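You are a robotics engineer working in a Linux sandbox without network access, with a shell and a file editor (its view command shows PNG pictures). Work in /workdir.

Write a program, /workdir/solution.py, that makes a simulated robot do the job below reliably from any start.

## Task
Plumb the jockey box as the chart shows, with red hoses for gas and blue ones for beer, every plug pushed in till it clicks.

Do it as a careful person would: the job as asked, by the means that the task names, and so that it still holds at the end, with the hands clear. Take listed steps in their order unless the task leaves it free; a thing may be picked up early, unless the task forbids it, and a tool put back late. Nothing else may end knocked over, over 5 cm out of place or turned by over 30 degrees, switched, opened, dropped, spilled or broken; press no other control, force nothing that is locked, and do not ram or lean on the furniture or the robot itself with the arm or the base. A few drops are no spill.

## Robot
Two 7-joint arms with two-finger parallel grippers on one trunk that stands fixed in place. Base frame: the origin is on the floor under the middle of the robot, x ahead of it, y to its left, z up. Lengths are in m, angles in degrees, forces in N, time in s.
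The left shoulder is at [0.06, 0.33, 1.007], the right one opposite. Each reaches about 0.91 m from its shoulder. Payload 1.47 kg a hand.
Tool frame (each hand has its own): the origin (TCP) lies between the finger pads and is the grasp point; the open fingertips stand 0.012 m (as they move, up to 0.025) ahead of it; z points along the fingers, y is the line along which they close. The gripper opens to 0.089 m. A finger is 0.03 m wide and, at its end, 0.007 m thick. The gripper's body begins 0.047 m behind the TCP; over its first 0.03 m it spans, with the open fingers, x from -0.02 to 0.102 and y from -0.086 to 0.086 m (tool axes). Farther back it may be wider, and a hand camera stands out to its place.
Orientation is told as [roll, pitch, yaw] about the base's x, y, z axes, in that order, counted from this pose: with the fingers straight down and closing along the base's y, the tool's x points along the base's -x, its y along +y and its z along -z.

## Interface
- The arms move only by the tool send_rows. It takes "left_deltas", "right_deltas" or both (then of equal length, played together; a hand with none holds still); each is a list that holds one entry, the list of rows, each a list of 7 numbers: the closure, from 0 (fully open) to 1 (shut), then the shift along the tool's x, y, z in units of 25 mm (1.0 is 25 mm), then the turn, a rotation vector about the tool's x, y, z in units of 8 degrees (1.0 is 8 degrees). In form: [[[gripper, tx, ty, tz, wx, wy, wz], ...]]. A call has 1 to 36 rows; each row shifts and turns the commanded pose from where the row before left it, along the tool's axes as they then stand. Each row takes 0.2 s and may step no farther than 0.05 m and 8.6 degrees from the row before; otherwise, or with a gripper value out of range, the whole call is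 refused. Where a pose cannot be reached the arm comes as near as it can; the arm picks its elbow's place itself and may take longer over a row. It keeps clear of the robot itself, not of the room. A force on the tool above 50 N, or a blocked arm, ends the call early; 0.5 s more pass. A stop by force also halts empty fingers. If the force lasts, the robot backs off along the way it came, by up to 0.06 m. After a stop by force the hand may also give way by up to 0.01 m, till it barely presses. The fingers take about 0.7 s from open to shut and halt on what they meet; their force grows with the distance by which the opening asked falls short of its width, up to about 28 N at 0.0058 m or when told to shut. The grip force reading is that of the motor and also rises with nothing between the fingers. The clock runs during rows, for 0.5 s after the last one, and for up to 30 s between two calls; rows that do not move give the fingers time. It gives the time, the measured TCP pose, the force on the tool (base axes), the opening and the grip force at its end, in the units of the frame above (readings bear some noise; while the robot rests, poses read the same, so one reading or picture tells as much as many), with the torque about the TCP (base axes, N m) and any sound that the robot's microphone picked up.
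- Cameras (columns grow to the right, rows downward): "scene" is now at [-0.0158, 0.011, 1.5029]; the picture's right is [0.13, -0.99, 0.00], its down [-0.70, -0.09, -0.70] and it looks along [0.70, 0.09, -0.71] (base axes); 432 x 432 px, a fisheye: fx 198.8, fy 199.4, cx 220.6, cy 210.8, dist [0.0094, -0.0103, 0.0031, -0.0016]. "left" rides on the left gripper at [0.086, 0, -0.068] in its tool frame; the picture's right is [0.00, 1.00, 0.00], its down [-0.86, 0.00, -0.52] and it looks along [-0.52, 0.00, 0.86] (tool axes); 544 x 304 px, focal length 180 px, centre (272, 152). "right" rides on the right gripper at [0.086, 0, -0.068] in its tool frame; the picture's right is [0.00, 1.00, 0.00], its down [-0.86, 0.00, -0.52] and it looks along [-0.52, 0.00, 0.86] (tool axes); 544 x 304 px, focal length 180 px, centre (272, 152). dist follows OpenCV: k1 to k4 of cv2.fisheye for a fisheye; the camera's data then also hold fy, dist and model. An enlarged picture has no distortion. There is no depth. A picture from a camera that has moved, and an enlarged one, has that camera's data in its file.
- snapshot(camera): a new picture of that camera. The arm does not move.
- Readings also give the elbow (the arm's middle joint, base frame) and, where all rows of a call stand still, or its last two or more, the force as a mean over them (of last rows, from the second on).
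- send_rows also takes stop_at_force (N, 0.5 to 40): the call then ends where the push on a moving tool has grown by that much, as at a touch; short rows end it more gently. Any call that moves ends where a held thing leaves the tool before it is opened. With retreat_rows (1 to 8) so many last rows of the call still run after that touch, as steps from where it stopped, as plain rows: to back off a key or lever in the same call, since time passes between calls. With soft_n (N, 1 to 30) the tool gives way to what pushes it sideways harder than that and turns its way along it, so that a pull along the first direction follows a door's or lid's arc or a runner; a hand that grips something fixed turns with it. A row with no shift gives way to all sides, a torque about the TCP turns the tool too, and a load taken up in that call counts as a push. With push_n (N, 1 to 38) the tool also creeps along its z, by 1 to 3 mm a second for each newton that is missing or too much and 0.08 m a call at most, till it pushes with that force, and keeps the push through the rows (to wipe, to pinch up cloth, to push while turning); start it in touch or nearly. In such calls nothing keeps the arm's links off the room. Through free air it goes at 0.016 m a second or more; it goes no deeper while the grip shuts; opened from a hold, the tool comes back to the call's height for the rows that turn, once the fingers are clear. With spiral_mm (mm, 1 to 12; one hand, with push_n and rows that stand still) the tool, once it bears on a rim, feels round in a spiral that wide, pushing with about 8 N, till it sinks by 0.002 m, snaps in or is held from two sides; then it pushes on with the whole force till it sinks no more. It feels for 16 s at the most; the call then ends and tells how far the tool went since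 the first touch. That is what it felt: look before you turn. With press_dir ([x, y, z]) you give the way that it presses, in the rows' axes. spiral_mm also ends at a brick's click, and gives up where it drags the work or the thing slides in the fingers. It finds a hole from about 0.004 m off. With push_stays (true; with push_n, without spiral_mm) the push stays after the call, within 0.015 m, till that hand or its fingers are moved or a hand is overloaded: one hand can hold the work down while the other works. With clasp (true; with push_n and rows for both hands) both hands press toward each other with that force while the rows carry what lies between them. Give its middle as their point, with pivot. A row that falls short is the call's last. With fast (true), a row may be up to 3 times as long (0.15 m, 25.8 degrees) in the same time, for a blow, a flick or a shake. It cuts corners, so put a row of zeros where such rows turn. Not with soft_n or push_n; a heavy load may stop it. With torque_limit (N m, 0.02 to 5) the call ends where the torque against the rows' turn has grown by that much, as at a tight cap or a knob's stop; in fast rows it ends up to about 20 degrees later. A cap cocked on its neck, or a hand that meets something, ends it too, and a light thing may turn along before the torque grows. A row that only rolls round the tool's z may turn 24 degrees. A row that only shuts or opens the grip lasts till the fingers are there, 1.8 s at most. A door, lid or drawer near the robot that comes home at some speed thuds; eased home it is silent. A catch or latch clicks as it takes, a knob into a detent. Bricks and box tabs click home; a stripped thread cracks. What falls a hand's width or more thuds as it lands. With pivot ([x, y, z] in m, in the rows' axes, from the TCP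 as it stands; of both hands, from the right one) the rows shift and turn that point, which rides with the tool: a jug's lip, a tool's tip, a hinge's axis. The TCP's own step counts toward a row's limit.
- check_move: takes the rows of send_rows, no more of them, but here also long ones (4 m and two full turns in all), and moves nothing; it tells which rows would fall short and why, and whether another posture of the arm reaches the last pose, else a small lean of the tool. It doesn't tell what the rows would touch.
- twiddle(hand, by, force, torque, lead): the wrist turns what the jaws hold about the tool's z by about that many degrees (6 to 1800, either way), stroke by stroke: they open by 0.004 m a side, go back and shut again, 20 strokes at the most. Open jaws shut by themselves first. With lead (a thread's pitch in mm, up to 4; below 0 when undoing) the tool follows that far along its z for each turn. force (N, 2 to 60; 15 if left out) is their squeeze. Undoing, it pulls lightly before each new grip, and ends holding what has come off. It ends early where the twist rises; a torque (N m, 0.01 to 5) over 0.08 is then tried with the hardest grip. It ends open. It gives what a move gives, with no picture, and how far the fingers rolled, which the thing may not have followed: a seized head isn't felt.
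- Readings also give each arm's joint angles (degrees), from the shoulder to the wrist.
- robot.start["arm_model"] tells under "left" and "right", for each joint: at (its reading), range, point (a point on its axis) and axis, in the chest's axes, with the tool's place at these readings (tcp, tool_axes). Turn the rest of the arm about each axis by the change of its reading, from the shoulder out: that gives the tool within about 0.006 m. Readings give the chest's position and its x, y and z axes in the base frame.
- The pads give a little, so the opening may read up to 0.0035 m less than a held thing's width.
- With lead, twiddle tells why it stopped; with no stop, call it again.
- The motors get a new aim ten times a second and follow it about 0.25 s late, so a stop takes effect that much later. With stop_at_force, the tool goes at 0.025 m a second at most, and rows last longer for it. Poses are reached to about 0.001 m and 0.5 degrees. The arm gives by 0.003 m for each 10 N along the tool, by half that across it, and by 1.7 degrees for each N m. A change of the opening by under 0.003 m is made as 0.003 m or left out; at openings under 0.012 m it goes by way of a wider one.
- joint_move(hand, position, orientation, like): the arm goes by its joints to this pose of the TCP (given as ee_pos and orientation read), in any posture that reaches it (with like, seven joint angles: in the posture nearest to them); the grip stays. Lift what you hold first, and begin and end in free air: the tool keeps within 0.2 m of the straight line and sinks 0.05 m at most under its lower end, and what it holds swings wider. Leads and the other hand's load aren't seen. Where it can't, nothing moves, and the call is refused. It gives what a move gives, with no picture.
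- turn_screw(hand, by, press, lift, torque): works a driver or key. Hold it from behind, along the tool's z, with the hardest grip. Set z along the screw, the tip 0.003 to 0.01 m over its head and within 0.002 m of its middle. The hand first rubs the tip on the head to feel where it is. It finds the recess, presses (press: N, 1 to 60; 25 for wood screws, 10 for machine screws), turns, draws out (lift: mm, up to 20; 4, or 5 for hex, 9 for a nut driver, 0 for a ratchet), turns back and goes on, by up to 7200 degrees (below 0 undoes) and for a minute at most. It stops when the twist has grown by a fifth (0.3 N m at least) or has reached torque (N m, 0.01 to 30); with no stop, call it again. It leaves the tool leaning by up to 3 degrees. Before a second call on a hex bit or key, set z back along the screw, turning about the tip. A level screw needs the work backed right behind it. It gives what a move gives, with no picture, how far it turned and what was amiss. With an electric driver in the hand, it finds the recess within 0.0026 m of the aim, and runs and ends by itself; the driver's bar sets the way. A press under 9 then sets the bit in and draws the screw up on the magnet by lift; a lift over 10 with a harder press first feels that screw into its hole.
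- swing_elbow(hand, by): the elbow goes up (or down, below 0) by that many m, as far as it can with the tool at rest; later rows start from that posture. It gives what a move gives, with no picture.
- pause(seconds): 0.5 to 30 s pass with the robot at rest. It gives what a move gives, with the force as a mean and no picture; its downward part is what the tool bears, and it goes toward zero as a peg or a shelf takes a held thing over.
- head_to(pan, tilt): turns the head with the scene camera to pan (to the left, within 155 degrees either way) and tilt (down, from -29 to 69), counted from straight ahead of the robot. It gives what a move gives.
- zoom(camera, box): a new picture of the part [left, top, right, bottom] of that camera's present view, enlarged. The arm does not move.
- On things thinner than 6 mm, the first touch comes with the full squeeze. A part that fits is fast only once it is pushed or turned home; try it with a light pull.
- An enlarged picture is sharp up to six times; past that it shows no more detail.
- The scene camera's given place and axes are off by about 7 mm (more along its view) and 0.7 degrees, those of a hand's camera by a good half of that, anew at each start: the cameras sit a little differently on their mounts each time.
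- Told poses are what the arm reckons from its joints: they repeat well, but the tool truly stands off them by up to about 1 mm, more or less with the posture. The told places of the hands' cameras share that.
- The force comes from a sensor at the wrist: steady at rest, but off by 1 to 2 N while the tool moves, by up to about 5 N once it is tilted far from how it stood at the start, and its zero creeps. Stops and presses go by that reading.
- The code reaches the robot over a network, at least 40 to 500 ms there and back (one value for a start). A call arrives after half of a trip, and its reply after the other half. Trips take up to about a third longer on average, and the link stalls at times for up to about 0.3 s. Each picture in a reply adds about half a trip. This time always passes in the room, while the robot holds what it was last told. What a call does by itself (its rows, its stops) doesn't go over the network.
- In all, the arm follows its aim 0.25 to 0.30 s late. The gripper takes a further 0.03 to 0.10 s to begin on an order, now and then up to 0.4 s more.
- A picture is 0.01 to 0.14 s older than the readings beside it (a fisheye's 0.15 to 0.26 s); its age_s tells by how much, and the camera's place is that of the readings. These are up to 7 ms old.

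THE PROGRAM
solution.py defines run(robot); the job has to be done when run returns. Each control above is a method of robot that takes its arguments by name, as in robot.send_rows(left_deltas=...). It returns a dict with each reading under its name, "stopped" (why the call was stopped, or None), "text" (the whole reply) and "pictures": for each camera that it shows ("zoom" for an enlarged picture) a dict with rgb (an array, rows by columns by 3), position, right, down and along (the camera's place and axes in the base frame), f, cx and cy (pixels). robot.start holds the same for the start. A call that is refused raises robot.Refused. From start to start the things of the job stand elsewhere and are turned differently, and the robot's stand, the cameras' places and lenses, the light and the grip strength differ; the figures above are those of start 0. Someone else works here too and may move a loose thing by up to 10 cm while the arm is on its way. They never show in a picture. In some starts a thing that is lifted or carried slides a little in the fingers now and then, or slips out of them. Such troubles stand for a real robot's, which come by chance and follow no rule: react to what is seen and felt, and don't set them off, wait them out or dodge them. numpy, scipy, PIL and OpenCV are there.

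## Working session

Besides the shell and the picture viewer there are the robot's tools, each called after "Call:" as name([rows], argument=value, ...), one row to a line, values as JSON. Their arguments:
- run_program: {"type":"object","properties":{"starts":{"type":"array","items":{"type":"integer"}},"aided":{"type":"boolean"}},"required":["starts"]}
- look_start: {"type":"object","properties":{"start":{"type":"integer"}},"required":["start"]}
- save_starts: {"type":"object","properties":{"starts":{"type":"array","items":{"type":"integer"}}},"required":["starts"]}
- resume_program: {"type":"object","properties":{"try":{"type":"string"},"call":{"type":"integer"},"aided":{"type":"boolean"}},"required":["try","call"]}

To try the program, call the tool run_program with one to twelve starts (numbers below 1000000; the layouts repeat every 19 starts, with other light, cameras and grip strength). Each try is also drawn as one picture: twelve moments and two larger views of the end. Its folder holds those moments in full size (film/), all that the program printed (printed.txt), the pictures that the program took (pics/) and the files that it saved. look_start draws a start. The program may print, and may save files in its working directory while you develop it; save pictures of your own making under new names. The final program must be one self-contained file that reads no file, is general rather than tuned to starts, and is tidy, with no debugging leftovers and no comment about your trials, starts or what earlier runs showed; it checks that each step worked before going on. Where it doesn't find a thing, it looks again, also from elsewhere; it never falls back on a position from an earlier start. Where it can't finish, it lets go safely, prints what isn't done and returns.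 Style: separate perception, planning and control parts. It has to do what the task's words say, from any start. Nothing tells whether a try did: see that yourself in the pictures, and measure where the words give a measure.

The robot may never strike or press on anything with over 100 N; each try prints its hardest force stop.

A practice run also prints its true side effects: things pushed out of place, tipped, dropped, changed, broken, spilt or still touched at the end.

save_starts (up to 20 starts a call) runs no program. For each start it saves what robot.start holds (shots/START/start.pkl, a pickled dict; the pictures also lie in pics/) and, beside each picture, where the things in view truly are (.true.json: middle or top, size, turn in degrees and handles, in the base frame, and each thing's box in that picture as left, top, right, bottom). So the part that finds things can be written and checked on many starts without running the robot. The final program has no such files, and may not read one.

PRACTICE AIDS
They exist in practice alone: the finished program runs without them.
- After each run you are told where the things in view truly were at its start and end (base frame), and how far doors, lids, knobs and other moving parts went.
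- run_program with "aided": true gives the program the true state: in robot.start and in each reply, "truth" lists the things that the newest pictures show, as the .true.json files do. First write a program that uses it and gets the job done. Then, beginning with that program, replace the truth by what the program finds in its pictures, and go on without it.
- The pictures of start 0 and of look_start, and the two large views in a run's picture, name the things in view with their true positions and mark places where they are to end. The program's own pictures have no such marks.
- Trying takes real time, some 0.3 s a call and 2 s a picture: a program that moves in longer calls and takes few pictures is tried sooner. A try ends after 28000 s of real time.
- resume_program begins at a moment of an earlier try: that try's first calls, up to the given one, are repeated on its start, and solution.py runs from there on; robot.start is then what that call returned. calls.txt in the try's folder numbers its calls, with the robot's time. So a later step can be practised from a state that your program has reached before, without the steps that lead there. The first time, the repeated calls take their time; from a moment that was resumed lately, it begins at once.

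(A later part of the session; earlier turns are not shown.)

```bash
cd /workdir && cat src/3_bench.py src/4_model.py
```

```text
@dataclass
class Bench:
    """The table, what stands on it, and the poses at which taking hold has come to nothing."""
    table: float
    fixtures: list
    colour: np.ndarray = None
    outline: np.ndarray = None
    sockets: list = field(default_factory=list)
    misses: list = field(default_factory=list)

    @property
    def kegs(self):
        return [fixture for fixture in self.fixtures if fixture.kind == "keg"]

    def inside(self, points):
        """How far these points lie within the table's edge."""
        normals = unit(np.roll(self.outline, -1, 0) - self.outline)[:, ::-1] * [-1, 1]
        normals *= np.sign(np.sum((self.outline.mean(0) - self.outline) * normals, 1))[:, None]
        return np.min(np.sum((np.asarray(points)[..., None, :2] - self.outline) * normals, -1), -1)

    def lean_of(self, keg):
        """The angle by which a keg is tipped, going by how high its top is."""
        return max(keg.middle[2] - self.table - KINDS["keg"][2], 0) / KEG_RADIUS

    def keg_socket(self, socket):
        """The socket that the chart joins to this one of the regulator or the box."""
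        return next(other for other in self.sockets
                    if other.on_keg and (other.colour, other.drink) == (socket.colour, socket.drink))


def table_view(views, table):
    return top_view(views, table + BODY_RADIUS, (0.05, 1.0), (-0.85, 0.85), 0.001)


def close_up(view, point, step, half=0.06):
    """A top view of what lies round a point at its height, from a hand's camera."""
    return top_view([view], point[2], (point[0] - half, point[0] + half), (point[1] - half, point[1] + half), step)


def plug_near(view, point, yaw, colour, bench):
    """The plug that lies about here, in a picture from close by; None if there is none."""
    plugs = find_plugs(close_up(view, point, 0.0005), point[2] - BODY_RADIUS, colour, bench.colour)
    return next((plug for plug in plugs if plug.score > 0.72 and plug.axis @ heading(yaw) > 0.9
                 and np.linalg.norm(plug.at(HOLD_DISTANCE) - point) < 0.015), None)


def hose_near(view, point, yaw, colour):
    """The point and the bearing of the hose that runs about here, in a picture from close by."""
    top = close_up(view, point, 0.001)
    level = colour_map(top.rgb, colour)
    if level.max() <= 0.5:
        return None
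    pixels, angles = centre_lines(top.rgb, level)
    points, turns = top.at_height(pixels, point[2]), wrap(2 * (-angles - np.pi / 2 - yaw)) / 2
    misfits = np.linalg.norm(points - point, axis=1) / 0.015 + np.abs(turns) / 0.8
    if not len(points) or misfits.min() > 1.3:
        return None
    near = (np.linalg.norm(points - points[misfits.argmin()], axis=1) < 0.007) & (np.abs(turns - turns[misfits.argmin()]) < 0.3)
    return points[near].mean(0), yaw + turns[near].mean()


# ======================================================================================
# Planning
# ======================================================================================
# A pose is (x, y, z, yaw, pitch, roll) of the point between a hand's fingertips. At pitch 0
# the fingers point down and the camera is behind them, seen along the yaw. A plug is held
# across the fingers with its tip pointing away from the camera. The hand leans back from
# the plug, most of all for the tall box, to keep the gripper's body off the panel, and it
# rolls about the plug where something stands close beside it.

HOLD_POINT = np.array([0.0, 0.0, 0.0213])
HOLD_DISTANCE = -0.019
LEANS = {"regulator": np.radians([16, 25]), "box": np.radians([24]), "keg": np.radians([16])}
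BLOCKED = 0.3
FINGERS_DOWN = np.diag([-1.0, 1.0, -1.0])


def pose_at(point, yaw, pitch=0.0, roll=0.0):
    return np.r_[point, yaw, pitch, roll]


def moved(pose, shift):
    return pose + np.r_[shift, 0, 0, 0]


def axes_at(yaw, pitch, roll=0.0):
    return Rotation.from_euler("yxz", np.stack(np.broadcast_arrays(pitch, roll, yaw), -1)).as_matrix()


def tool_of(pose):
    """The TCP and the tool's axes for a pose, or for many."""
    axes = axes_at(*pose[..., 3:].T) @ FINGERS_DOWN
    return pose[..., :3] - axes @ HOLD_POINT, axes


def plug_axes(pose, socket):
    """The directions (along, left, up) of a plug that a hand at this pose holds before a socket."""
    return axes_at(pose[3], np.pi / 2 * socket.on_keg, pose[5])


def rising(pose):
    """The way up out of a grasp, for each metre of height: straight, or along fingers that are rolled."""
    return UP + np.tan(pose[5]) * heading(pose[3] - np.pi / 2)


def through(start, waypoints, step=0.035, twist=0.125):
    """Poses (or pairs of them) in even steps from `start` through the waypoints."""
    poses = []
    for stop in waypoints:
        change = stop - start
        sizes = np.linalg.norm(change.reshape(-1, 2, 3), axis=-1) / [step, twist]
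        count = max(1, int(np.ceil(sizes.max())))
        poses += [start + change * number / count for number in range(1, count + 1)]
        start = stop
    return np.array(poses)


def shoulder_of(hand):
    return np.array([0.06, 0.33 * SIDE[hand], 1.007])


def stretch(point, hand):
    """How far a point lies from this hand's shoulder, seen from above."""
    return np.linalg.norm(np.asarray(point)[..., :2] - shoulder_of(hand)[:2], axis=-1)


def extension(pose, hand):
    """How far the wrist is from the shoulder at this pose; the arm is straight at 0.65."""
    tcp, axes = tool_of(pose)
    x, y, z = (tcp - shoulder_of(hand)) @ axes
    return float(np.hypot(np.hypot(x, y) - 0.076, z - 0.247))


def park_pose(hand):
    """Where a hand waits, out of the head camera's way."""
    return pose_at([0.20, 0.55 * SIDE[hand], 1.13], SIDE[hand] * np.pi / 4)


def fingertip_drop(pose, opening):
    """How far the lowest corner of a fingertip is below the point between the fingertips."""
    return 0.003 * np.cos(pose[4]) + 0.015 * abs(np.sin(pose[4])) + (opening / 2 + 0.007) * abs(np.sin(pose[5]))


@dataclass
class Grip:
    """How a plug sits in a hand: the lean, and its tip's place (along, left, up) from the fingers."""
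    lean: float
    tip: np.ndarray

    @classmethod
    def at(cls, pose, height):
        """The grip on a lying plug when the hand is at this pose, so high over the table."""
        return cls(-pose[4], np.array([STEM_END - HOLD_DISTANCE, 0.0, BODY_RADIUS - height]))

    @property
    def middle(self):
        """The place of the middle of the plug's body."""
        return self.tip - [STEM_END - BODY_END / 2, 0, 0]

    def slipped(self, shift, tilt):
        """The grip after the plug has shifted and tilted about its middle."""
        return Grip(self.lean + tilt, (self.middle + shift) @ turn([0, tilt, 0]) + self.tip - self.middle)

    def pose_before(self, socket, like, gap):
        """The pose with the plug's tip this far before a socket, turned about the plug `like` another."""
        pose = pose_at(socket.at(-gap), like[3], np.pi / 2 * socket.on_keg - self.lean, like[5])
        return moved(pose, -plug_axes(pose, socket) @ self.tip)


# ---- Room for the hand ---------------------------------------------------------------

def hand_shape(opening):
    """The hand as balls (x, y, z, radius) in the tool's frame."""
    return np.array([(x, side * y, z, radius) for side in (1, -1) for x, y, z, radius in [
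        (0, opening / 2, 0.012, 0.014), (0, opening / 2 + 0.005, -0.012, 0.015), (0, 0.038 + 0.36 * opening, -0.044, 0.016),
        (0, 0.024, -0.078, 0.027), (0, 0.024, -0.11, 0.027), (0, 0.024, -0.14, 0.027),
        (-0.04, 0.01, -0.088, 0.017), (-0.04, 0.01, -0.125, 0.017),
        (0, 0.012, -0.18, 0.04), (0, 0, -0.23, 0.042), (0, 0, -0.28, 0.05),
        (0.088, 0, -0.072, 0.02), (0.05, 0, -0.11, 0.016)]])


def distance_to_fixtures(points, bench):
    """How far these points are from the kegs, the regulator, the box and the plugs in them."""
    def outside(*excess):
        return np.linalg.norm(np.maximum(excess, 0), axis=0) + np.minimum(np.max(excess, axis=0), 0)

    height, distances = points[..., 2] - bench.table, []
    for fixture in bench.fixtures:
        offset = points - fixture.middle
        if fixture.kind == "keg":
            away = np.linalg.norm(offset[..., :2], axis=-1)
            distances += [outside(away - KEG_RADIUS, height - 0.115), outside(away - 0.06, offset[..., 2])]
        for front, rear, width, top in BLOCKS.get(fixture.kind, ()):
            distances.append(outside(np.abs(offset @ fixture.back - (front + rear) / 2) - (rear - front) / 2,
                                     np.abs(offset @ np.cross(fixture.back, UP)) - width / 2, height - top))
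    for socket in bench.sockets:
        if socket.filled:
            distances += [np.linalg.norm(points - socket.at(-run), axis=-1) - 0.009 for run in (0.01, 0.025, 0.04)]
    return np.min(distances, axis=0)


def clearance(poses, bench, opening=0.02):
    """The least distance of the hand from the fixtures at each of these poses."""
    (tcps, axes), shape = tool_of(np.atleast_2d(poses)), hand_shape(opening)
    balls = tcps[:, None] + np.einsum("nij,bj->nbi", axes, shape[:, :3])
    return (distance_to_fixtures(balls, bench) - shape[:, 3]).min(1)


def way_is_clear(waypoints, bench, margin=0.004, loaded=False, opening=0.02):
    poses = np.vstack([waypoints[0], through(waypoints[0], waypoints[1:], step=0.012)])
    tips = poses[3:, :3] + 0.033 * axes_at(poses[3:, 3], poses[3:, 4] + LEANS["keg"][0])[..., 0]
    if loaded and distance_to_fixtures(tips, bench).min(initial=1) < 0.004:
        return False
    return clearance(poses, bench, opening).min() > margin


def room_along(points, yaws, runs, things):
    """How near, seen from above, these things come to spots so far ahead of each of the points."""
    tree = cKDTree(things[:, :2])
    return np.min([tree.query((points + run * heading(yaws))[..., :2])[0] for run in runs], axis=0)


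def overhang(points, yaws, strands, bench):
    """How much the finished hoses, which arch over the table, are in the way of a hand at these points.

    From BLOCKED on, one could get between the fingers; less is for those that the hand would push aside.
    """
    high = strands[strands[:, 2] > bench.table + 0.05]
    return (20 * np.maximum(0.045 - room_along(points, yaws, (0.01, -0.02), strands), 0)
            + 3 * np.maximum(0.05 - room_along(points, yaws, (-0.06, -0.09, -0.12), high), 0))


def finger_room(point, axis, clutter):
    """How far from a grasp's middle line the nearest thing lies that a finger could land on."""
    offset = (clutter - point)[:, :2]
    along, across = offset @ axis[:2], np.abs(offset @ np.cross(UP, axis)[:2])
    return float(np.min(across[np.abs(along) < 0.018], initial=0.05))
```

```bash
cd /workdir && cat src/5_plans.py
```

```text
# ---- Taking hold ---------------------------------------------------------------------

CRUISE_HEIGHT = 0.32
HOVER_HEIGHT = 0.05
CARRY_HEIGHT = 0.22
LOOK_GAP = 0.04
TAUT = 0.57
PLUG_OPENINGS = (0.032, 0.027, 0.023)
HOSE_OPENINGS = (0.026, 0.018)
# How a hand may stand over what it takes: (turn from the way that the plug points, lean, roll).
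FOR_SOCKET = {kind: [(0, lean, roll) for lean in leans for roll in (0, -0.16, 0.16)] for kind, leans in LEANS.items()}
FOR_PLUG_SHIFT = [(flip, 0.17 * (not roll), roll) for flip in (0, np.pi) for roll in (0, -0.16, 0.16, -0.3, 0.3, -0.42, 0.42)]
FOR_HOSE_SHIFT = [(flip, 0, roll) for flip in (0, np.pi) for roll in (0, -0.2, 0.2)]


@dataclass(eq=False)
class Grasp:
    """A way to take a plug, or (with no plug) to take its hose `behind` the plug."""
    hand: str
    colour: str
    pose: np.ndarray
    flip: float
    opening: float
    plug: Plug = None
    behind: float = 0.0
    cost: float = 0.0
    approach: list = None

    @property
    def lead(self):
        """How far ahead of the fingers the hose follows where they point."""
        return min(self.behind, 0.13)

    @property
    def hover(self):
        return moved(self.pose, HOVER_HEIGHT * rising(self.pose))

    @property
    def grip(self):
        return Grip.at(self.pose, fingertip_drop(self.pose, self.opening))


def can_face(yaw, hand):
    """Whether the hand's wrist may be able to take this yaw."""
    return -60 < SIDE[hand] * np.degrees(yaw) < 320


def aloft(pose, hand, bench):
    """The pose above this one from which the hand travels, drawn in where the arm is short."""
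    shoulder = shoulder_of(hand)[:2]
    reach = np.clip(stretch(pose, hand), 0.26, 0.55)
    return pose_at(np.r_[shoulder + reach * unit(pose[:2] - shoulder), bench.table + CRUISE_HEIGHT], pose[3], -0.15)


def has_approach(grasp, bench):
    """Find a way from the waiting place to just over a grasp; False if the hand has no room there."""
    if grasp.approach is None:
        top = aloft(grasp.pose, grasp.hand, bench)
        ways = ([moved(top, [-back, 0, 0]), moved(grasp.hover, [-back / 3, 0, 0.04]), grasp.hover] for back in (0, 0.05, 0.1))
        grasp.approach = next((way for way in ways if way_is_clear([park_pose(grasp.hand)] + way + [grasp.pose], bench,
                                                                   opening=grasp.opening)), [])
    return bool(grasp.approach)


def grasps_at(point, axis, openings, others, stances, hands, survey, bench, **what):
    """The ways for these hands to close their fingers round what lies at this point along this axis."""
    room = finger_room(point, axis, others)
    widest = next((opening for opening in openings if opening / 2 + 0.008 < room), None)
    if widest is None or bench.inside(point) < 0.012:
        return
    for hand, (flip, lean, roll), turns in itertools.product(hands, stances, (-1, 0, 1)):
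        pose = pose_at(point, bearing(axis) + flip + 2 * np.pi * turns, -lean, roll)
        misses = sum(np.linalg.norm(miss[:3] - point) < 0.012 and abs(miss[3] - pose[3]) < 0.5 for miss in bench.misses)
        if not can_face(pose[3], hand) or misses > 1 or extension(pose, hand) > 0.63 or stretch(point, hand) < 0.17:
            continue
        opening, hindered = min(widest, openings[1]) if roll else widest, overhang(point, pose[3], survey.strands, bench)
        if hindered < BLOCKED and clearance(pose, bench, opening)[0] > 0.004:
            yield Grasp(hand, pose=pose, flip=flip, opening=opening, **what,
                        cost=8 * (openings[0] - opening) + 0.6 * abs(roll) + 0.5 * abs(lean - stances[0][1]) * (not roll) + hindered
                        + 0.1 * misses + max(stretch(point, hand) - 0.5, 0) + 0.03 * abs(SIDE[hand] * pose[3] - np.pi / 2))


def clutter_round(plug, survey):
    """All that lies on the table but the plug itself."""
    offset = survey.clutter - plug.face
    along, across = offset @ plug.axis, offset @ np.cross(UP, plug.axis)
    own = (np.abs(across) < 0.016) & (along > BODY_END - 0.012) & (along < 0.012)
    others = [other.at(run) for other in survey.plugs if other is not plug for run in np.arange(BODY_END, STEM_END, 0.003)]
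    paths = [hose.path for hose in survey.hoses if hose is not survey.hose_of(plug)]
    return np.vstack([survey.clutter[~own], np.reshape(others, (-1, 3))] + paths)


def clutter_beside(hose, survey):
    """All that lies on the table but this hose and its plugs."""
    own = np.vstack([hose.path] + [end.at(run) for end in hose.ends if end for run in np.arange(FERRULE_END, 0.005, 0.003)])
    widths = np.where(np.arange(len(own)) < len(hose.path), 0.008, 0.016)
    distances, nearest = cKDTree(own[:, :2]).query(survey.clutter[:, :2])
    return np.vstack([survey.clutter[distances > widths[nearest]]] + [other.path for other in survey.hoses if other is not hose])


def plug_grasps(plug, stances, survey, bench, hands=HANDS):
    """The ways to take a plug straight from the table, the best first."""
    if not isinstance(plug, Plug):
        return []
    grasps = grasps_at(plug.at(HOLD_DISTANCE), plug.axis, PLUG_OPENINGS, clutter_round(plug, survey), stances, hands,
                       survey, bench, colour=plug.colour, plug=plug)
    return sorted((grasp for grasp in grasps if has_approach(grasp, bench)), key=lambda grasp: grasp.cost)


def hose_grasps(hose, end, survey, bench, hands):
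    """The ways to take a hose near one end."""
    path, others = hose.path_from(end), clutter_beside(hose, survey)
    run = arc_lengths(path)
    for distance in np.arange(0.025, min(run[-1] - 0.02, 0.36 - hose.hidden(end)), 0.015):
        ahead, point, back = (path[np.searchsorted(run, distance + shift)] for shift in (-0.015, 0, 0.015))
        behind = distance + hose.hidden(end) + HOLD_DISTANCE - FERRULE_END
        for grasp in grasps_at(point, heading(bearing(ahead - back)), HOSE_OPENINGS, others, FOR_HOSE_SHIFT, hands,
                               survey, bench, colour=hose.colour, behind=behind):
            grasp.cost += 0.15 + 1.5 * behind
            yield grasp


# ---- Carrying ------------------------------------------------------------------------

@dataclass(eq=False)
class Errand:
    """One hand's part of a plan: take hold, lift (in step with the other hand, if that has a
    part too), and carry to a socket or to a place on the table."""
    grasp: Grasp
    lift: list
    carry: list
    socket: Socket = None
    tipping: "Tipping" = None

    @property
    def waypoints(self):
        end = [self.grasp.grip.pose_before(self.socket, self.carry[-1], -STEM_END - 0.008)] if self.socket else []
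        return self.grasp.approach + [self.grasp.pose] + self.lift + self.carry + end


def lifted(grasp, rise, back):
    """The pose to which a hand rises from a grasp, drawing back along the hose and coming upright."""
    away = min(2 * rise, 0.1) * (rising(grasp.pose) - UP) - back * heading(grasp.pose[3] + grasp.flip)
    return pose_at(grasp.pose[:3] + rise * UP + away, *grasp.pose[3:5])


def has_room_at(socket, grip, like, hand, bench):
    way = [grip.pose_before(socket, like, gap) for gap in (LOOK_GAP, -STEM_END)]
    return extension(way[1], hand) < 0.615 and way_is_clear(way, bench)


def ways_to_panel(start, grip, hand, socket, bench):
    """Ways to a socket of the regulator or the box, the plainest first."""
    for roll in sorted(np.linspace(-0.9, 0.9, 13), key=abs):
        like = pose_at(socket.point, bearing(socket.fixture.back), 0, roll)
        if abs(like[3] - start[3]) < np.radians(280) and has_room_at(socket, grip, like, hand, bench):
            staged = moved(grip.pose_before(socket, like, LOOK_GAP + 0.025), 0.02 * UP)
            for share, back in ((0.7, 0.02), (0.7, 0.07), (0.2, 0.07), (0.2, 0.14)):
                middle = moved(start + share * (staged - start), [-back, 0, 0.02])
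                yield [middle, staged, grip.pose_before(socket, like, LOOK_GAP)]


def ways_to_keg(start, grip, hand, socket, bench):
    """Ways to a socket on a keg; the hand tips over while it points across, where the wrist turns freely."""
    for angle in (120, 105, 135, 90, 150, 160, 170, 75, 185):
        like = pose_at(socket.point, SIDE[hand] * np.radians(angle))
        if has_room_at(socket, grip, like, hand, bench):
            over = grip.pose_before(socket, like, LOOK_GAP)
            for back in (0.08, 0.15):
                middle = pose_at(over[:3] + [-back, 0, 0.03], SIDE[hand] * np.radians(min(angle, 120)), 0.75 * over[4])
                yield [middle, moved(over, [-0.02, 0, 0.03]), over]


def way_to(socket, start, grip, hand, bench, tether=None):
    """The best clear way to a socket that leaves slack in a hose tied at `tether`; None if there is none."""
    ways = (ways_to_keg if socket.on_keg else ways_to_panel)(start, grip, hand, socket, bench)
    return next((way for way in ways if is_slack([start] + way, tether) and way_is_clear([start] + way, bench, loaded=True)), None)


def is_slack(way, tether):
    if tether is None:
        return True
    spans = [np.linalg.norm(pose[:3] - tether) for pose in way]
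    return max(spans) <= max(spans[0], TAUT)


def tether_of(hose):
    return hose.anchor and hose.anchor.at(FERRULE_END)


def lifting_ways(hose, grasps, sockets, survey, bench):
    """Ways on which both hands raise a hose, round the front of any that arch over it, and bring it before its sockets."""
    side, (panel, keg) = SIDE[grasps[1].hand], (socket.point for socket in sockets)
    waiting = np.array([keg[0] - 0.19, panel[1] + side * min(side * (keg[1] - panel[1]) + 0.1, 0.42), bench.table + CARRY_HEIGHT])
    ends = [pose_at(point, SIDE[grasp.hand] * np.pi / 2, grasp.pose[4])
            for grasp, point in zip(grasps, (waiting - [0, 0.5 * side, 0], waiting))]
    firsts = [lifted(grasp, 0.05, 0.015) for grasp in grasps]
    middle = np.mean(firsts, 0)[:3]

    def stage(span, front, height):
        share = min(span / np.linalg.norm(firsts[0][:3] - firsts[1][:3]), 1)
        points = [middle + share * (first[:3] - middle) for first in firsts]
        return [pose_at([max(min(point[0], front), 0.22), point[1], bench.table + height], *first[3:5])
                for point, first in zip(points, firsts)]

    routes = [[stage(0.56, max(first[0] for first in firsts) - back, CARRY_HEIGHT)] for back in (0.0, 0.04, 0.08)]
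    front = survey.strands[:, 0].min(initial=np.inf) - 0.05
    if front < hose.path[:, 0].max():
        routes.insert(0, [stage(0.63, front, 0.15), stage(0.58, front, CARRY_HEIGHT + 0.08)])
    for route in routes:
        ways = [list(way) for way in zip(firsts, *route, ends)]
        if all(way_is_clear([grasp.pose] + way, bench, loaded=True) for grasp, way in zip(grasps, ways)):
            yield ways


def two_handed_plans(hose, panel, survey, bench):
    """Plans that take a hose by both its plugs and connect it, first at the panel, then at the keg."""
    sockets = (panel, bench.keg_socket(panel))
    hands = HANDS[::-1] if sockets[1].point[1] > panel.point[1] else HANDS
    if not all(isinstance(end, Plug) for end in hose.ends):
        return
    plugs = sorted(hose.ends, key=lambda plug: SIDE[hands[1]] * plug.face[1])
    if abs(plugs[0].face[1] - plugs[1].face[1]) < 0.26:
        return
    choices = [plug_grasps(plug, FOR_SOCKET[socket.fixture.kind], survey, bench, [hand])
               for plug, socket, hand in zip(plugs, sockets, hands)]
    for grasps in sorted(itertools.product(*choices), key=lambda pair: pair[0].cost + pair[1].cost):
        for lifts in itertools.islice(lifting_ways(hose, grasps, sockets, survey, bench), 2):
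            carries = [way_to(socket, lift[-1], grasp.grip, grasp.hand, bench, tether) for grasp, lift, socket, tether
                       in zip(grasps, lifts, sockets, (lifts[1][-1][:3], panel.at(FERRULE_END)))]
            if all(carries):
                yield [Errand(*parts) for parts in zip(grasps, lifts, carries, sockets)]


def one_handed_plans(hose, end, socket, survey, bench):
    """Plans that take one plug and push it into this socket."""
    for grasp in plug_grasps(end, FOR_SOCKET[socket.fixture.kind], survey, bench):
        lift = lifted(grasp, 0.12 if socket.on_keg else 0.06, 0.025)
        way = way_to(socket, lift, grasp.grip, grasp.hand, bench, tether_of(hose))
        if way and way_is_clear([grasp.pose, lift], bench):
            yield [Errand(grasp, [lift], way, socket)]


# ---- Moving a plug to a better place -------------------------------------------------

def taker_of(hose, end, bench):
    """The hand that is to bring this end of a hose to its socket."""
    path = hose.path_from(end)
    point = bench.keg_socket(hose.anchor).point if hose.anchor else path[0]
    return HANDS[int(point[1] < path[-1, 1])]


def taking_costs(points, yaws, hand, others, survey, bench):
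    """How hard it would be for this hand to take a plug that lies at each of these points with these yaws."""
    reach, inside = stretch(points, hand), bench.inside(points)
    poses = np.column_stack([points, yaws, np.full(len(yaws), -LEANS["box"][0]), np.zeros(len(yaws))])
    free, room = clearance(poses, bench, PLUG_OPENINGS[0]), room_along(points, yaws, (-0.02, 0, 0.02), others)
    return (3 * np.maximum(reach - 0.55, 0) + 3 * np.maximum(0.24 - reach, 0) + 0.3 * ramp(free, 0.025, -0.005)
            + 0.3 * ramp(room, 0.038, 0.015) + 2 * np.maximum(0.07 - inside, 0) + 0.3 * ramp(inside, 0.03, 0.0)
            + np.minimum(overhang(points, yaws, survey.strands, bench), 0.5)
            + 2 * np.maximum(np.abs(wrap(SIDE[hand] * yaws - np.radians(100))) - np.radians(90), 0))


def resting_costs(hand, tether, others, survey, bench):
    """Places (x, y, z, yaw) in which a plug could be left for this hand, and how hard it would be to take there."""
    grid = np.array(list(itertools.product(np.arange(0.22, 0.72, 0.015), np.arange(-0.66, 0.67, 0.02), [bench.table + BODY_RADIUS])))
    grid = grid[(distance_to_fixtures(grid, bench) > 0.05) & (bench.inside(grid) > 0.03)]
    if tether is not None:
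        grid = grid[np.linalg.norm(grid - tether, axis=1) < TAUT - 0.02]
    yaws = SIDE[hand] * np.radians(np.arange(10, 195, 20))
    places = np.column_stack([np.repeat(grid, len(yaws), 0), np.tile(yaws, len(grid))])
    return places, taking_costs(places[:, :3], places[:, 3], hand, others, survey, bench)


def trailing_costs(hose, end, others, survey, bench):
    """How far the hose may be drawn along its own track, and how hard the plug at this end is to take then."""
    path = hose.path_from(end)
    track = resampled(np.vstack([end.at(HOLD_DISTANCE), path[::10]]) if end else path[::10], 0.01)
    track[:, 2] = bench.table + BODY_RADIUS
    outward = -np.gradient(track, axis=0)
    yaws = np.arctan2(outward[:, 1], outward[:, 0])
    return arc_lengths(track) + hose.hidden(end), taking_costs(track, yaws, taker_of(hose, end, bench), others, survey, bench)


def moving_costs(grasp, start, path, places):
    """For laying the plug of a hose that runs along `path` in each of these places: the hand's poses,
    their costs, and by how much the rest of the hose is drawn along.

    A hose stays as it was laid if it was pulled there; pushed back along itself, it bulges and springs.
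    """
    run, axes = arc_lengths(path), heading(places[:, 3])
    holds, turns = places[:, :3] - grasp.lead * axes, wrap(places[:, 3] + grasp.flip - start[3])
    travel = np.linalg.norm((holds - start[:3])[:, :2], axis=1)
    roots = path[np.minimum(np.searchsorted(run, grasp.behind + 0.3 + travel), len(path) - 1)]
    drawn = np.linalg.norm(holds - roots, axis=1) - np.linalg.norm(start[:3] - roots, axis=1)
    poses = np.column_stack([holds, start[3] + turns, np.full(len(holds), grasp.pose[4]), np.zeros(len(holds))])
    costs = (0.6 * travel + 0.05 * np.abs(turns) + 0.5 * (1 - np.sum(unit(holds - roots) * axes, 1))
             + 1.5 * np.maximum(-drawn - 0.01, 0) + 2 * np.maximum(stretch(holds, grasp.hand) - 0.6, 0))
    return poses, costs, drawn


def ways_down(grasp, start, height, poses, tether, bench):
    """Clear ways from `start` to these poses; the last stretch lays the dangling end out."""
    for pose in poses:
        way = [moved(pose, height * UP + 0.3 * grasp.lead * heading(pose[3] + grasp.flip)), moved(pose, 0.012 * UP)]
        if (can_face(pose[3], grasp.hand) and bench.inside(pose) > 0.02 and is_slack([start] + way, tether)
                and way_is_clear([start] + way, bench, loaded=True, opening=grasp.opening)):
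            yield way


def shifting_errands(hose, stuck, handles, survey, bench, hands=HANDS, least=0.04):
    """Errands that take a hose by or near one of the `handles` (its ends) and leave both plugs easier
    to take, the `stuck` one at least so far from where it is; the best first."""
    others, tether, options = clutter_beside(hose, survey), tether_of(hose), []
    for end in handles:
        grasps = plug_grasps(end, FOR_PLUG_SHIFT, survey, bench, hands) + list(hose_grasps(hose, end, survey, bench, hands))
        path, far = hose.path_from(end), hose.other(end)
        places, resting = resting_costs(taker_of(hose, end, bench), tether, others, survey, bench)
        for grasp in sorted(grasps, key=lambda grasp: grasp.cost)[:30]:
            poses, costs, drawn = moving_costs(grasp, grasp.pose, path, places)
            if not hose.anchor:
                costs += np.interp(drawn, *trailing_costs(hose, far, others, survey, bench))
            moved_by = np.linalg.norm(poses[:, :2] - grasp.pose[:2], axis=1) - 0.2 * grasp.behind if end is stuck else drawn
            costs = np.where(moved_by > least, costs + resting + grasp.cost, np.inf)
            options += [(costs[i], grasp, poses[i]) for i in np.argsort(costs)[:3] if np.isfinite(costs[i])]
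    for _, grasp, pose in sorted(options, key=lambda option: option[0]):
        rise = 0.04 + 0.5 * grasp.lead
        lift = lifted(grasp, rise, 0.005 + 0.1 * grasp.lead)
        if has_approach(grasp, bench) and way_is_clear([grasp.pose, lift], bench):
            for way in ways_down(grasp, lift, rise, [pose], tether, bench):
                yield Errand(grasp, [lift], way)


def shifting_plans(hose, stuck, survey, bench):
    handles = [end for end in hose.ends if not isinstance(end, Socket)]
    return ([errand] for errand in shifting_errands(hose, stuck, handles, survey, bench))


# ---- A hose under a keg --------------------------------------------------------------

@dataclass
class Tipping:
    """How a hand tips a keg back on its rim by the block on its top, and stands it upright again."""
    hand: str
    keg: Fixture
    approach: list
    back: list
    down: list


def tipping_of(keg, rim_distance, bench):
    """Tip a keg till a plug can pass under it, so far from the point of the rim that it stands on."""
    hand, lean = HANDS[int(keg.middle[1] < 0)], bench.lean_of(keg)
    hinge = np.cross(UP, keg.back)
    pivot = keg.middle + turn(lean * hinge) @ (KEG_RADIUS * keg.back - KINDS["keg"][2] * UP)
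    grip = (KEG_BLOCK_OFFSET - KEG_RADIUS) * keg.back + (KINDS["keg"][2] - 0.01) * UP

    def holding(angle):
        return pose_at(pivot + turn(angle * hinge) @ grip, bearing(keg.back) + SIDE[hand] * np.pi / 2, 0.6, SIDE[hand] * angle)

    most = np.arcsin(min(0.026 / rim_distance, 0.35))
    over = moved(holding(lean), 0.06 * UP)
    return Tipping(hand, keg, [aloft(over, hand, bench), over, holding(lean)],
                   [holding(angle) for angle in np.linspace(lean, most, 6)[1:]], [holding(angle) for angle in np.linspace(most, 0, 6)[1:]])


def keg_on(hose, bench):
    """The keg that stands on a hose, if any."""
    return next((keg for keg in bench.kegs if np.linalg.norm((hose.path - keg.middle)[:, :2], axis=1).min()
                 < KEG_RADIUS - 0.006 + min(0.5 * bench.lean_of(keg), 0.012)), None)


def unpinning_plans(hose, keg, survey, bench):
    """Plans in which one hand tips a keg and the other draws the hose out from under it."""
    stuck = min(hose.ends, key=lambda end: np.linalg.norm(hose.path_from(end)[0] - keg.middle))
    path = hose.path_from(stuck)
    away = np.linalg.norm((path - keg.middle)[:, :2], axis=1)
    tipping = tipping_of(keg, KEG_RADIUS + (keg.middle - path[away.argmin()]) @ keg.back, bench)
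    least = arc_lengths(path)[away < KEG_RADIUS + 0.02][-1] + hose.hidden(stuck) + STEM_END - FERRULE_END
    for errand in shifting_errands(hose, stuck, [hose.other(stuck)], survey, bench, set(HANDS) - {tipping.hand}, least):
        errand.tipping = tipping
        yield [errand]


# ---- What to do next -----------------------------------------------------------------

def open_panels(hose, bench):
    """The sockets of the regulator or the box that a loose hose could go to."""
    return [socket for socket in bench.sockets if socket.colour == hose.colour and not socket.on_keg and not socket.filled]


def finishing_plans(hose, survey, bench):
    """Plans for the free end of a hose that is plugged in at a panel."""
    end = hose.other(hose.anchor)
    yield from itertools.islice(one_handed_plans(hose, end, bench.keg_socket(hose.anchor), survey, bench), 8)
    yield from shifting_plans(hose, end, survey, bench)


def freeing_plans(hose, survey, bench, seen):
    """Plans that move a plug which the hand on its side could not take on a table as `seen`."""
    for end in hose.ends:
        if not plug_grasps(end, FOR_SOCKET["box"], seen, bench, [taker_of(hose, end, bench)]):
            yield from itertools.islice(shifting_plans(hose, end, survey, bench), 6)


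def starting_plans(hose, survey, bench):
    """Plans that plug in one end of a loose hose."""
    for end, panel in itertools.product(hose.ends, open_panels(hose, bench)):
        yield from one_handed_plans(hose, end, panel, survey, bench)


def plans(survey, bench):
    """Every plan worth trying, the best first.

    Plugs are first brought out from close by the fixtures. Then the hoses are finished one by one: the
    uppermost first, so that no other comes up with it; and as a finished hose arches over the table,
    those at the back and those with far to go, which arch out least, before the rest.
    """
    options, bare = [], Survey([], [], np.zeros((0, 3)), np.zeros((0, 3)))
    for hose in survey.hoses:
        cost, panels, keg = 4 * hose.burden - 2 * hose.path[:, 0].mean(), open_panels(hose, bench), keg_on(hose, bench)
        if hose.anchor:
            options.append((2 * hose.burden - 4, finishing_plans(hose, survey, bench)))
        elif keg:
            options.append((-8, unpinning_plans(hose, keg, survey, bench)))
        else:
            options += [(cost - 2 * np.linalg.norm(panel.point - bench.keg_socket(panel).point),
                         two_handed_plans(hose, panel, survey, bench)) for panel in panels]
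            if all(hose.ends):
                options.append((cost / 4 - 3, freeing_plans(hose, survey, bench, bare)))
            options += [(cost + 0.2, freeing_plans(hose, survey, bench, survey)), (cost + 8, starting_plans(hose, survey, bench))]
    for _, some in sorted(options, key=lambda option: option[0]):
        yield from itertools.islice(some, 16)
```

```bash
cd /workdir && cat src/2_hoses.py devtail.py
```

```text
# ---- Hoses ---------------------------------------------------------------------------

@dataclass(eq=False)
class Socket:
    fixture: Fixture
    index: int
    filled: bool = False

    @property
    def point(self):
        return self.fixture.points[self.index]

    @property
    def colour(self):
        return self.fixture.colours[self.index]

    @property
    def drink(self):
        return self.fixture.drinks[self.index]

    @property
    def on_keg(self):
        return self.fixture.kind == "keg"

    def at(self, distance):
        return self.point + distance * self.fixture.inward

    def __str__(self):
        return f"the {self.colour} {self.drink} socket of the {self.fixture.kind}"


@dataclass(eq=False)
class Hose:
    """A traced hose; an end is a Plug, a filled Socket or None where it runs out of sight.

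    Its burden says how much of the other unfinished hoses would come up with it.
    """
    colour: str
    ends: tuple
    path: np.ndarray
    burden: float = 0.0

    @property
    def anchor(self):
        return next((end for end in self.ends if isinstance(end, Socket)), None)

    def other(self, end):
        return self.ends[1] if end is self.ends[0] else self.ends[0]

    def hidden(self, end):
        """How much of the hose lies out of sight at this end."""
        return 0.0 if end else max(HOSE_LENGTH - arc_lengths(self.path)[-1], 0)

    def path_from(self, end):
        return self.path if end is self.ends[0] else self.path[::-1]


def centre_lines(rgb, level):
    """Points on the middle lines of the tubes in a colour map, with their directions."""
    shaded = level * rgb.max(-1) / max(np.percentile(rgb.max(-1)[level > 0.5], 70), 1)
    dx, dy, dxx, dxy, dyy = (ndimage.gaussian_filter(shaded, 2.2, order=order)
                             for order in ((0, 1), (1, 0), (0, 2), (1, 1), (2, 0)))
    rows, columns = np.nonzero(level > 0.5)
    dx, dy, dxx, dxy, dyy = (d[rows, columns] for d in (dx, dy, dxx, dxy, dyy))
    along = 0.5 * np.arctan2(2 * dxy, dxx - dyy)
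    bulge = np.hypot((dxx - dyy) / 2, dxy) - (dxx + dyy) / 2
    across = np.column_stack([-np.sin(along), np.cos(along)])
    shift = (dx * across[:, 0] + dy * across[:, 1]) / np.maximum(bulge, 1e-6)
    crest = (bulge > 0.015) & (np.abs(shift) < 0.75) & (np.abs(dxx + dyy) < 1.5 * bulge)
    points = (np.column_stack([columns, rows]) + shift[:, None] * across)[crest]
    tree, free, kept = cKDTree(points), np.ones(len(points), bool), []
    for i in np.argsort(-bulge[crest]):
        if free[i]:
            kept.append(i)
            free[tree.query_ball_point(points[i], 2.5)] = False
    return points[kept], along[crest][kept]


class Tracer:
    """Finds the smoothest ways along the hoses of one colour in a top view of 1 mm a pixel."""

    def __init__(self, top, table, colour, covered, ends):
        self.top, self.table, self.colour, self.ends = top, table, colour, ends
        level = colour_map(top.rgb, colour)
        bodies = np.zeros(level.shape, np.uint8)
        for end in ends:
            line = np.round(top.project([end.at(-0.004), end.at(BODY_END + 0.004)])).astype(int)
            cv2.line(bodies, tuple(line[0]), tuple(line[1]), 1, 19)
        points, angles = centre_lines(top.rgb, level * (1 - bodies))
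        self.count = len(points)
        roots = np.array([top.project(end.at(FERRULE_END)) for end in ends])
        outward = np.array([bearing(top.project(end.at(FERRULE_END - 0.01)) - root) for end, root in zip(ends, roots)])
        self.points = np.vstack([points, points, roots, roots])
        angles = np.r_[angles, angles + np.pi, outward, outward + np.pi]
        passable = np.maximum(level, 0.9 * np.maximum(covered, bodies))
        self.links, self.costs = self.link(angles, cv2.dilate(passable, np.ones((2, 2))))
        self.unexplained = np.full(len(self.points), np.inf)

    def link(self, angles, passable):
        """Join points that a hose could run through one after the other; bends and gaps cost."""
        pairs = cKDTree(self.points).query_pairs(190, output_type="ndarray")
        start, stop = np.vstack([pairs, pairs[:, ::-1]]).T
        chord = self.points[stop] - self.points[start]
        length, direction = np.linalg.norm(chord, axis=1), np.arctan2(chord[:, 1], chord[:, 0])
        first, last = wrap(angles[start] - direction), wrap(angles[stop] - direction)
        good = (length > 5) & (np.abs(first) < 0.7) & (np.abs(last) < 0.7)
        start, stop, chord, length, first, last = (a[good] for a in (start, stop, chord, length, first, last))
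        steps = np.linspace(0.03, 0.97, 20)[:, None]
        gap = 1 - sample(passable, self.points[start][:, None] + steps * chord[:, None]).mean(1)
        costs = (40 * (first ** 2 + first * last + last ** 2) / length + 0.3 * gap * length
                 + 0.002 * length + 0.03 * np.maximum(length - 16, 0))
        good = gap * length < 40
        return np.array([start[good], stop[good]]), costs[good]

    def search(self, first, taken):
        """The cost of the best way from an end to each point, and the point before it on that way."""
        size = len(self.points)
        span = np.linalg.norm(np.subtract(*self.points[self.links]), axis=1)
        graph = sparse.csr_matrix((self.costs + 0.05 * span * taken[self.links[1]], self.links), (size, size))
        return csgraph.dijkstra(graph, indices=2 * self.count + first, return_predecessors=True)

    def way(self, node, before):
        nodes = [node]
        while before[nodes[-1]] >= 0:
            nodes.append(before[nodes[-1]])
        return resampled(self.points[nodes[::-1]], 2)

    def trace(self, first, second, taken):
        """The way from one end to another (or as far as it goes), avoiding points already taken."""
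        costs, before = self.search(first, taken)
        if second is None:
            run = np.zeros(len(costs))
            for node in np.argsort(costs)[1:np.isfinite(costs).sum()]:
                run[node] = run[before[node]] + np.linalg.norm(self.points[node] - self.points[before[node]])
            node = int(np.argmax(np.where(run < 1000 * HOSE_LENGTH, 0.05 * run - costs, -np.inf)))
        else:
            node = 2 * self.count + len(self.ends) + second
        return costs[node], self.way(node, before)

    def finished(self, panel, keg):
        """The course of a finished hose; later ways keep off it."""
        costs, before = self.search(self.ends.index(panel), self.unexplained < 3)
        away = np.linalg.norm(self.points - self.top.project(keg.at(-0.07)), axis=1)
        pixels = self.way(int(np.argmin(costs + 0.12 * away)), before)
        self.unexplained = np.minimum(self.unexplained, cKDTree(pixels).query(self.points)[0])
        return hanging_course(self.top, pixels, panel, keg, self.table)

    def hose(self, first, second, pixels):
        """Lift a way into space: a hose comes down to the table some way from a socket."""
        ends = (self.ends[first], None if second is None else self.ends[second])
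        run, heights = arc_lengths(pixels) / 1000, np.full(len(pixels), self.table + HOSE_RADIUS)
        for end, distance in zip(ends, (run, run[-1] - run)):
            if isinstance(end, Socket):
                heights += (end.point[2] - self.table) * (1 + np.cos(np.pi * ramp(distance, 0, 0.16))) / 2
        rays = self.top.ray(pixels)
        return Hose(self.colour, ends, self.top.position + rays * ((heights - self.top.position[2]) / rays[:, 2])[:, None])

    def explain(self, pairs, whole):
        """Trace these pairs of ends; the cost says how badly they explain the picture."""
        distance, total, hoses = self.unexplained, 0.0, []
        for first, second in pairs:
            cost, pixels = self.trace(first, second, distance < 3)
            hose = self.hose(first, second, pixels)
            excess = arc_lengths(hose.path)[-1] - HOSE_LENGTH
            if second is None:
                total += 6 - 20 * min(excess, 0)
            else:
                spread = 0.008 + 0.008 * sum(isinstance(end, Socket) for end in hose.ends)
                total += 3 * np.log1p((excess / spread) ** 2 / 2) + 30 * abs(excess)
            total += min(cost, 60)
            distance = np.minimum(distance, cKDTree(pixels).query(self.points)[0])
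            hoses.append(hose)
        return total + whole * 0.15 * np.sum(distance[:self.count] > 6), hoses

    def unfinished(self, ends, count):
        """The `count` hoses that best join up these ends."""
        results = [self.explain(order, count == 2)
                   for pairs in pairings([self.ends.index(end) for end in ends], count)
                   if not any(second is not None and isinstance(self.ends[first], Socket) and isinstance(self.ends[second], Socket)
                              for first, second in pairs)
                   for order in itertools.permutations(pairs)]
        return min(results, key=lambda result: result[0])[1] if results else []


def hanging_course(top, pixels, panel, keg, table):
    """The course of a hose that hangs by its weight between two sockets and shows along these pixels."""
    link, floor = 0.025, table + HOSE_RADIUS
    first, last = ([socket.at(FERRULE_END + run) for run in (link, 0)] for socket in (panel, keg))
    seen = resampled(pixels, 20)
    outermost = top.at_height(pixels[min(90, len(pixels) - 1)], floor + 0.08)
    guess = np.array([first[1], outermost, (outermost + keg.at(-0.17)) / 2, keg.at(-0.09), last[1]])
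    guess = resampled(guess, arc_lengths(guess)[-1] / (HOSE_LENGTH / link - 0.5))

    def errors(inner):
        nodes = np.vstack([first, inner.reshape(-1, 3), last[::-1]])
        line, heights = top.project(nodes[1:-1]), nodes[:, 2] - floor
        steps, offsets = np.diff(line, axis=0), seen[:, None] - line[:-1]
        share = np.clip(np.sum(offsets * steps, -1) / (np.sum(steps ** 2, -1) + 1e-9), 0, 1)
        misses = np.linalg.norm(offsets - share[..., None] * steps, axis=-1).min(1)
        return np.concatenate([50 * (np.linalg.norm(np.diff(nodes, axis=0), axis=1) - link), 9 * np.diff(nodes, 2, axis=0).ravel(),
                               np.sqrt(link * (np.abs(heights) + 0.01)), 10 * np.minimum(heights, 0), 0.005 * misses])

    inner = optimize.least_squares(errors, guess[1:-1].ravel(), max_nfev=120).x
    return resampled(np.vstack([first[1], inner.reshape(-1, 3), last[1]]), 0.004)


def pairings(ends, hoses):
    """All ways to share these ends out among at most so many hoses."""
    if not ends:
        yield []
    elif hoses:
        for mate in ends[1:] + [None]:
            for rest in pairings([end for end in ends[1:] if end != mate], hoses - 1):
                yield [(ends[0], mate)] + rest


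def crossings(first, second):
    """Where two paths cross, as pairs of indices."""
    distances, nearest = cKDTree(second[:, :2]).query(first[:, :2])
    sides = np.sign(np.cross(np.gradient(second, axis=0)[nearest], first - second[nearest])[:, 2])
    return [(i, nearest[i]) for i in np.flatnonzero((sides[:-1] != sides[1:]) & (distances[:-1] < 0.004))]


def interruption(top, hose, index):
    """How much a hose's looks change about this point of its path; the upper of two runs on evenly."""
    pixels = top.project(hose.path[max(index - 7, 0):index + 8])
    corner = np.maximum(pixels.min(0).astype(int) - 12, 0)
    patch, pixels = top.rgb[corner[1]:corner[1] + 60, corner[0]:corner[0] + 60], pixels - corner
    layers = list(np.log(channels(patch))) + [colour_map(patch, hose.colour)]
    run = np.linspace(-1, 1, len(pixels))[:, None, None]
    across = unit(pixels[-1] - pixels[0])[::-1] * [-1, 1]
    scores = []
    for tilt, bow in itertools.product(np.linspace(-2, 2, 5), repeat=2):
        points = pixels[:, None] + across * (tilt * run + bow * (0.5 - run ** 2) + np.arange(-2.5, 3)[:, None])
        values = np.array([sample(layer, points) for layer in layers])
        scores.append(values[:3].std(1).mean() + 0.2 * (1 - values[3].mean()))
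    return min(scores)


def weigh_burdens(top, hoses):
    """Charge each hose with those that cross over it; one that ends nearby would just slide off."""
    for pair in itertools.combinations(hoses, 2):
        for indices in crossings(pair[0].path, pair[1].path):
            (upper, index), (lower, _) = sorted(zip(pair, indices), key=lambda part: interruption(top, *part))
            run = arc_lengths(upper.path)
            lower.burden += ramp(min(run[index], run[-1] - run[index]), -0.03, 0.22)


@dataclass
class Survey:
    """Loose plugs, unfinished hoses, points on the finished ones and every spot that a hose covers."""
    plugs: list
    hoses: list
    strands: np.ndarray
    clutter: np.ndarray

    def hose_of(self, end):
        return next((hose for hose in self.hoses if any(end is other for other in hose.ends)), None)


def blank_out(top, points, radius):
    """A mask of the top view that covers what stands at these points."""
    mask = np.zeros(top.rgb.shape[:2], np.uint8)
    for point in points:
        scale = top.f / (top.position[2] - point[2])
        cv2.circle(mask, tuple(np.round(top.project(point)).astype(int)), int(radius * scale), 1, -1)
    return mask


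def survey_table(top, bench):
    """Read the loose plugs and the hoses from a top view of the whole table."""
    table, rgb = bench.table, top.rgb.copy()
    rgb[blank_out(top, [socket.point for socket in bench.sockets], RING_RADIUS + 0.003) > 0] = 0
    rgb[blank_out(top, [socket.at(-0.02) for socket in bench.sockets if socket.filled], 0.012) > 0] = 0
    top = View(rgb, top.position, top.axes, top.f, top.centre)
    masks = {}
    for colour in COLOURS:
        mask = (colour_map(rgb, colour) > 0.5).astype(np.uint8)
        masks[colour] = mask & ~cv2.dilate(cv2.morphologyEx(mask, cv2.MORPH_OPEN, np.ones((40, 40))), np.ones((31, 31)))
        rgb[mask > masks[colour]] = 0
    hidden = blank_out(top, [np.r_[keg.middle[:2], table + rise] for keg in bench.kegs for rise in (0, 0.05, 0.1)], KEG_RADIUS)
    plugs, hoses, strands = [], [], np.zeros((0, 3))
    for colour, other in zip(COLOURS, COLOURS[::-1]):
        panels = [socket for socket in bench.sockets if socket.filled and socket.colour == colour and not socket.on_keg]
        done = [panel for panel in panels if bench.keg_socket(panel).filled]
        loose = [plug for plug in find_plugs(top, table, colour, bench.colour)
                 if plug.score > 0.76 and all(np.linalg.norm(plug.at(BODY_END / 2) - top.at_height(top.project(socket.at(-0.02)), table)) > 0.025
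                                              for socket in bench.sockets if socket.filled)][:4 - len(panels) - len(done)]
        if not panels + loose:
            continue
        tracer = Tracer(top, table, colour, np.maximum(hidden, cv2.dilate(masks[other], np.ones((5, 5)))), panels + loose)
        strands = np.vstack([strands] + [tracer.finished(panel, bench.keg_socket(panel)) for panel in done])
        hoses += tracer.unfinished([end for end in tracer.ends if end not in done], 2 - len(done))
        plugs += loose
    weigh_burdens(top, hoses)
    spots = np.argwhere((masks["red"] | masks["blue"])[::2, ::2])[:, ::-1] * 2
    spots = spots[cKDTree(top.project(strands)).query(spots)[0] > 11]
    return Survey(plugs, hoses, strands, np.vstack([top.at_height(spots, table + HOSE_RADIUS), strands]))


# ---------------- dev only
import pickle as _pk, time as _t
_LOG=open('log.txt','w') if __name__!='sol' else None
def note(*a):
    s=' '.join(str(x) for x in a)
    if _LOG: _LOG.write(s+'\n'); _LOG.flush()
def trace(h,options):
    r=h.reply
    extra=[l for l in r['text'].split('\n') if not l.startswith(('left_','right_','chest','head pan','time_s')) and 'joints allow' not in l and l.strip()]
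    n=h.name
    note(f"   t{r['time_s']} {n[0]} {h.point.round(4).tolist()} {r[n+'_orientation']} F{r[n+'_ft_force']} T{r[n+'_torque']} w{r[n+'_width']} q{np.round(r[n+'_joint angles']).astype(int).tolist()}",options or '',extra or '')
def keep(name,obj):
    if _LOG: _pk.dump(obj,open(name+'.pkl','wb'))
def plain(v): return dict(rgb=v.rgb,position=v.position,axes=v.axes,f=v.f,centre=v.centre)
def note_bench(job,sightings,mounts):
    b=job.bench
    note('table',round(b.table,4),[(s[0][0],s[2].kind[:3],s[3] is not None) for s in sightings if s[0]!='scene'])
    note({c:(np.r_[o[:3]*1000,np.degrees(o[3:])]).round(1).tolist() for c,o in mounts.items()})
    for f in b.fixtures: note('  ',f.kind,f.drinks,(f.points*1000).round(1).tolist(),round(np.linalg.norm(f.points[0]-f.points[1])*1000,1))
_N=[0]
def note_survey(job,top,sv):
    _N[0]+=1
    def nm(e): return 'none' if e is None else (f'P({e.face[0]:.2f},{e.face[1]:.2f},{np.degrees(bearing(e.axis)):.0f},{e.score:.2f})' if isinstance(e,Plug) else f'S({e.fixture.kind[:3]},{e.drink})')
    note(f'SURVEY {_N[0]} call {getattr(job.head.robot,"_n","")}',{},[f'{h.colour[0]} {nm(h.ends[0])}-{nm(h.ends[1])} {arc_lengths(h.path)[-1]:.3f} b{h.burden:.1f}' for h in sv.hoses])
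    if not _LOG: return
    a=top.rgb[:,:,::-1].copy()
    cv2.imwrite(f'top{_N[0]:02d}.png',a)
    for h,c in zip(sv.hoses,[(0,255,255),(255,0,255),(0,255,0),(255,255,255)]):
        cv2.polylines(a,[np.round(top.project(h.path)).astype(np.int32)],False,c,2)
    for p in sv.strands: cv2.circle(a,tuple(np.round(top.project([p[0],p[1],job.bench.table])).astype(int)),2,(0,0,0) if p[2]-job.bench.table<0.045 else (0,140,255),-1)
    for p in sv.plugs:
        u=np.round(top.project([p.at(-0.03),p.at(0.03)])).astype(int); cv2.arrowedLine(a,tuple(u[0]),tuple(u[1]),(0,0,0),2)
    cv2.imwrite(f'sv{_N[0]:02d}.jpg',a)
    b=job.bench
    keep(f'state{_N[0]:02d}',dict(top=dict(plain(top),rgb=None),table=b.table,colour=b.colour,outline=b.outline,fixtures=[(f.kind,f.points,f.drinks) for f in b.fixtures],filled=[s.filled for s in b.sockets],mounts={'scene':job.head.mount,**{n:h.mount for n,h in job.hands.items()}}))
def plan_text(plan):
    out=[]
    for e in plan:
        g=e.grasp; d=np.degrees
        out.append(f"{g.hand[0].upper()} {g.colour[0]}{'' if g.plug else f' hose{g.behind:.2f}'}({g.pose[0]:.2f},{g.pose[1]:.2f},{d(g.pose[3]):.0f}"+(f",r{d(g.pose[5]):.0f}" if g.pose[5] else '')+(' flip' if g.flip else '')+(' TIP' if e.tipping else '')+f") o{g.opening*1000:.0f} -> "
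          +(f"{e.socket.fixture.kind[:3]}-{e.socket.drink}@{d(e.carry[-1][3 if e.socket.on_keg else 5]):.0f}" if e.socket else f"({e.carry[-1][0]:.2f},{e.carry[-1][1]:.2f},{d(e.carry[-1][3]):.0f})"))
    return ' & '.join(out)
def note_plan(plan):
    note('PLAN',plan_text(plan))
def resume_hand(robot,name,yaw,pitch,closure=1.0):
    h=Hand(robot,name); h.closure=closure; h.pose=pose_at(h.point,np.radians(yaw),np.radians(pitch)); return h
_H=[0]
def note_held(hand,what,grip,v=None):
    _H[0]+=1
    v=v or hand.view([hand.point],0.03)
    keep(f'held{_H[0]:02d}',dict(view=plain(v),tool=hand.tool,lean=grip.lean,tip=grip.tip.copy(),what=what,width=hand.read('width'),hand=hand.name))
    note(f'   held{_H[0]:02d}',what,(grip.tip*1000).round(1),'call',getattr(hand.robot,'_n',''))
def load_bench(path):
    s=_pk.load(open(path,'rb'))
    b=Bench(s['table'],[Fixture(k,p,d) for k,p,d in s['fixtures']],s['colour'],s['outline'])
    b.sockets=[Socket(f,i) for f in b.fixtures for i in (0,1)]
    for k,f in zip(b.sockets,s['filled']): k.filled=f
    return b,s
_S=[0,0]
def note_sight(view,grasp,found):
    _S[0]+=1
    if found: note(f'   sight{_S[0]:02d}',((found[0]-grasp.pose[:3])*1000).round(1),np.degrees(found[1]-grasp.pose[3]).round(1))
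    else: note(f'   sight{_S[0]:02d} none')
    keep(f'sight{_S[0]:02d}',dict(view=plain(view),pose=grasp.pose,colour=grasp.colour,plug=grasp.plug is not None))
def note_scene(job):
    _S[1]+=1
    a=job.head.robot.zoom(camera='scene',box=[110,105,330,265])['pictures']['zoom']['rgb']
    cv2.imwrite(f'scene{_S[1]:02d}.jpg',a[:,:,::-1]); note(f'   scene{_S[1]:02d} call',getattr(job.head.robot,'_n',''))
def resume_job(robot,d,k):
    job=Job.__new__(Job); job.hands={n:Hand(robot,n) for n in HANDS}
    job.misses=[]
    robot.start.setdefault('pictures',{})['scene']=robot.snapshot(camera='scene')['pictures']['scene']; job.head=Head(robot)
    job.bench,s=load_bench(f'/workdir/runs/{d}/state{k:02d}.pkl')
    job.head.mount=s['mounts']['scene']
    for n,h in job.hands.items(): h.mount=s['mounts'][n]
    return job
```

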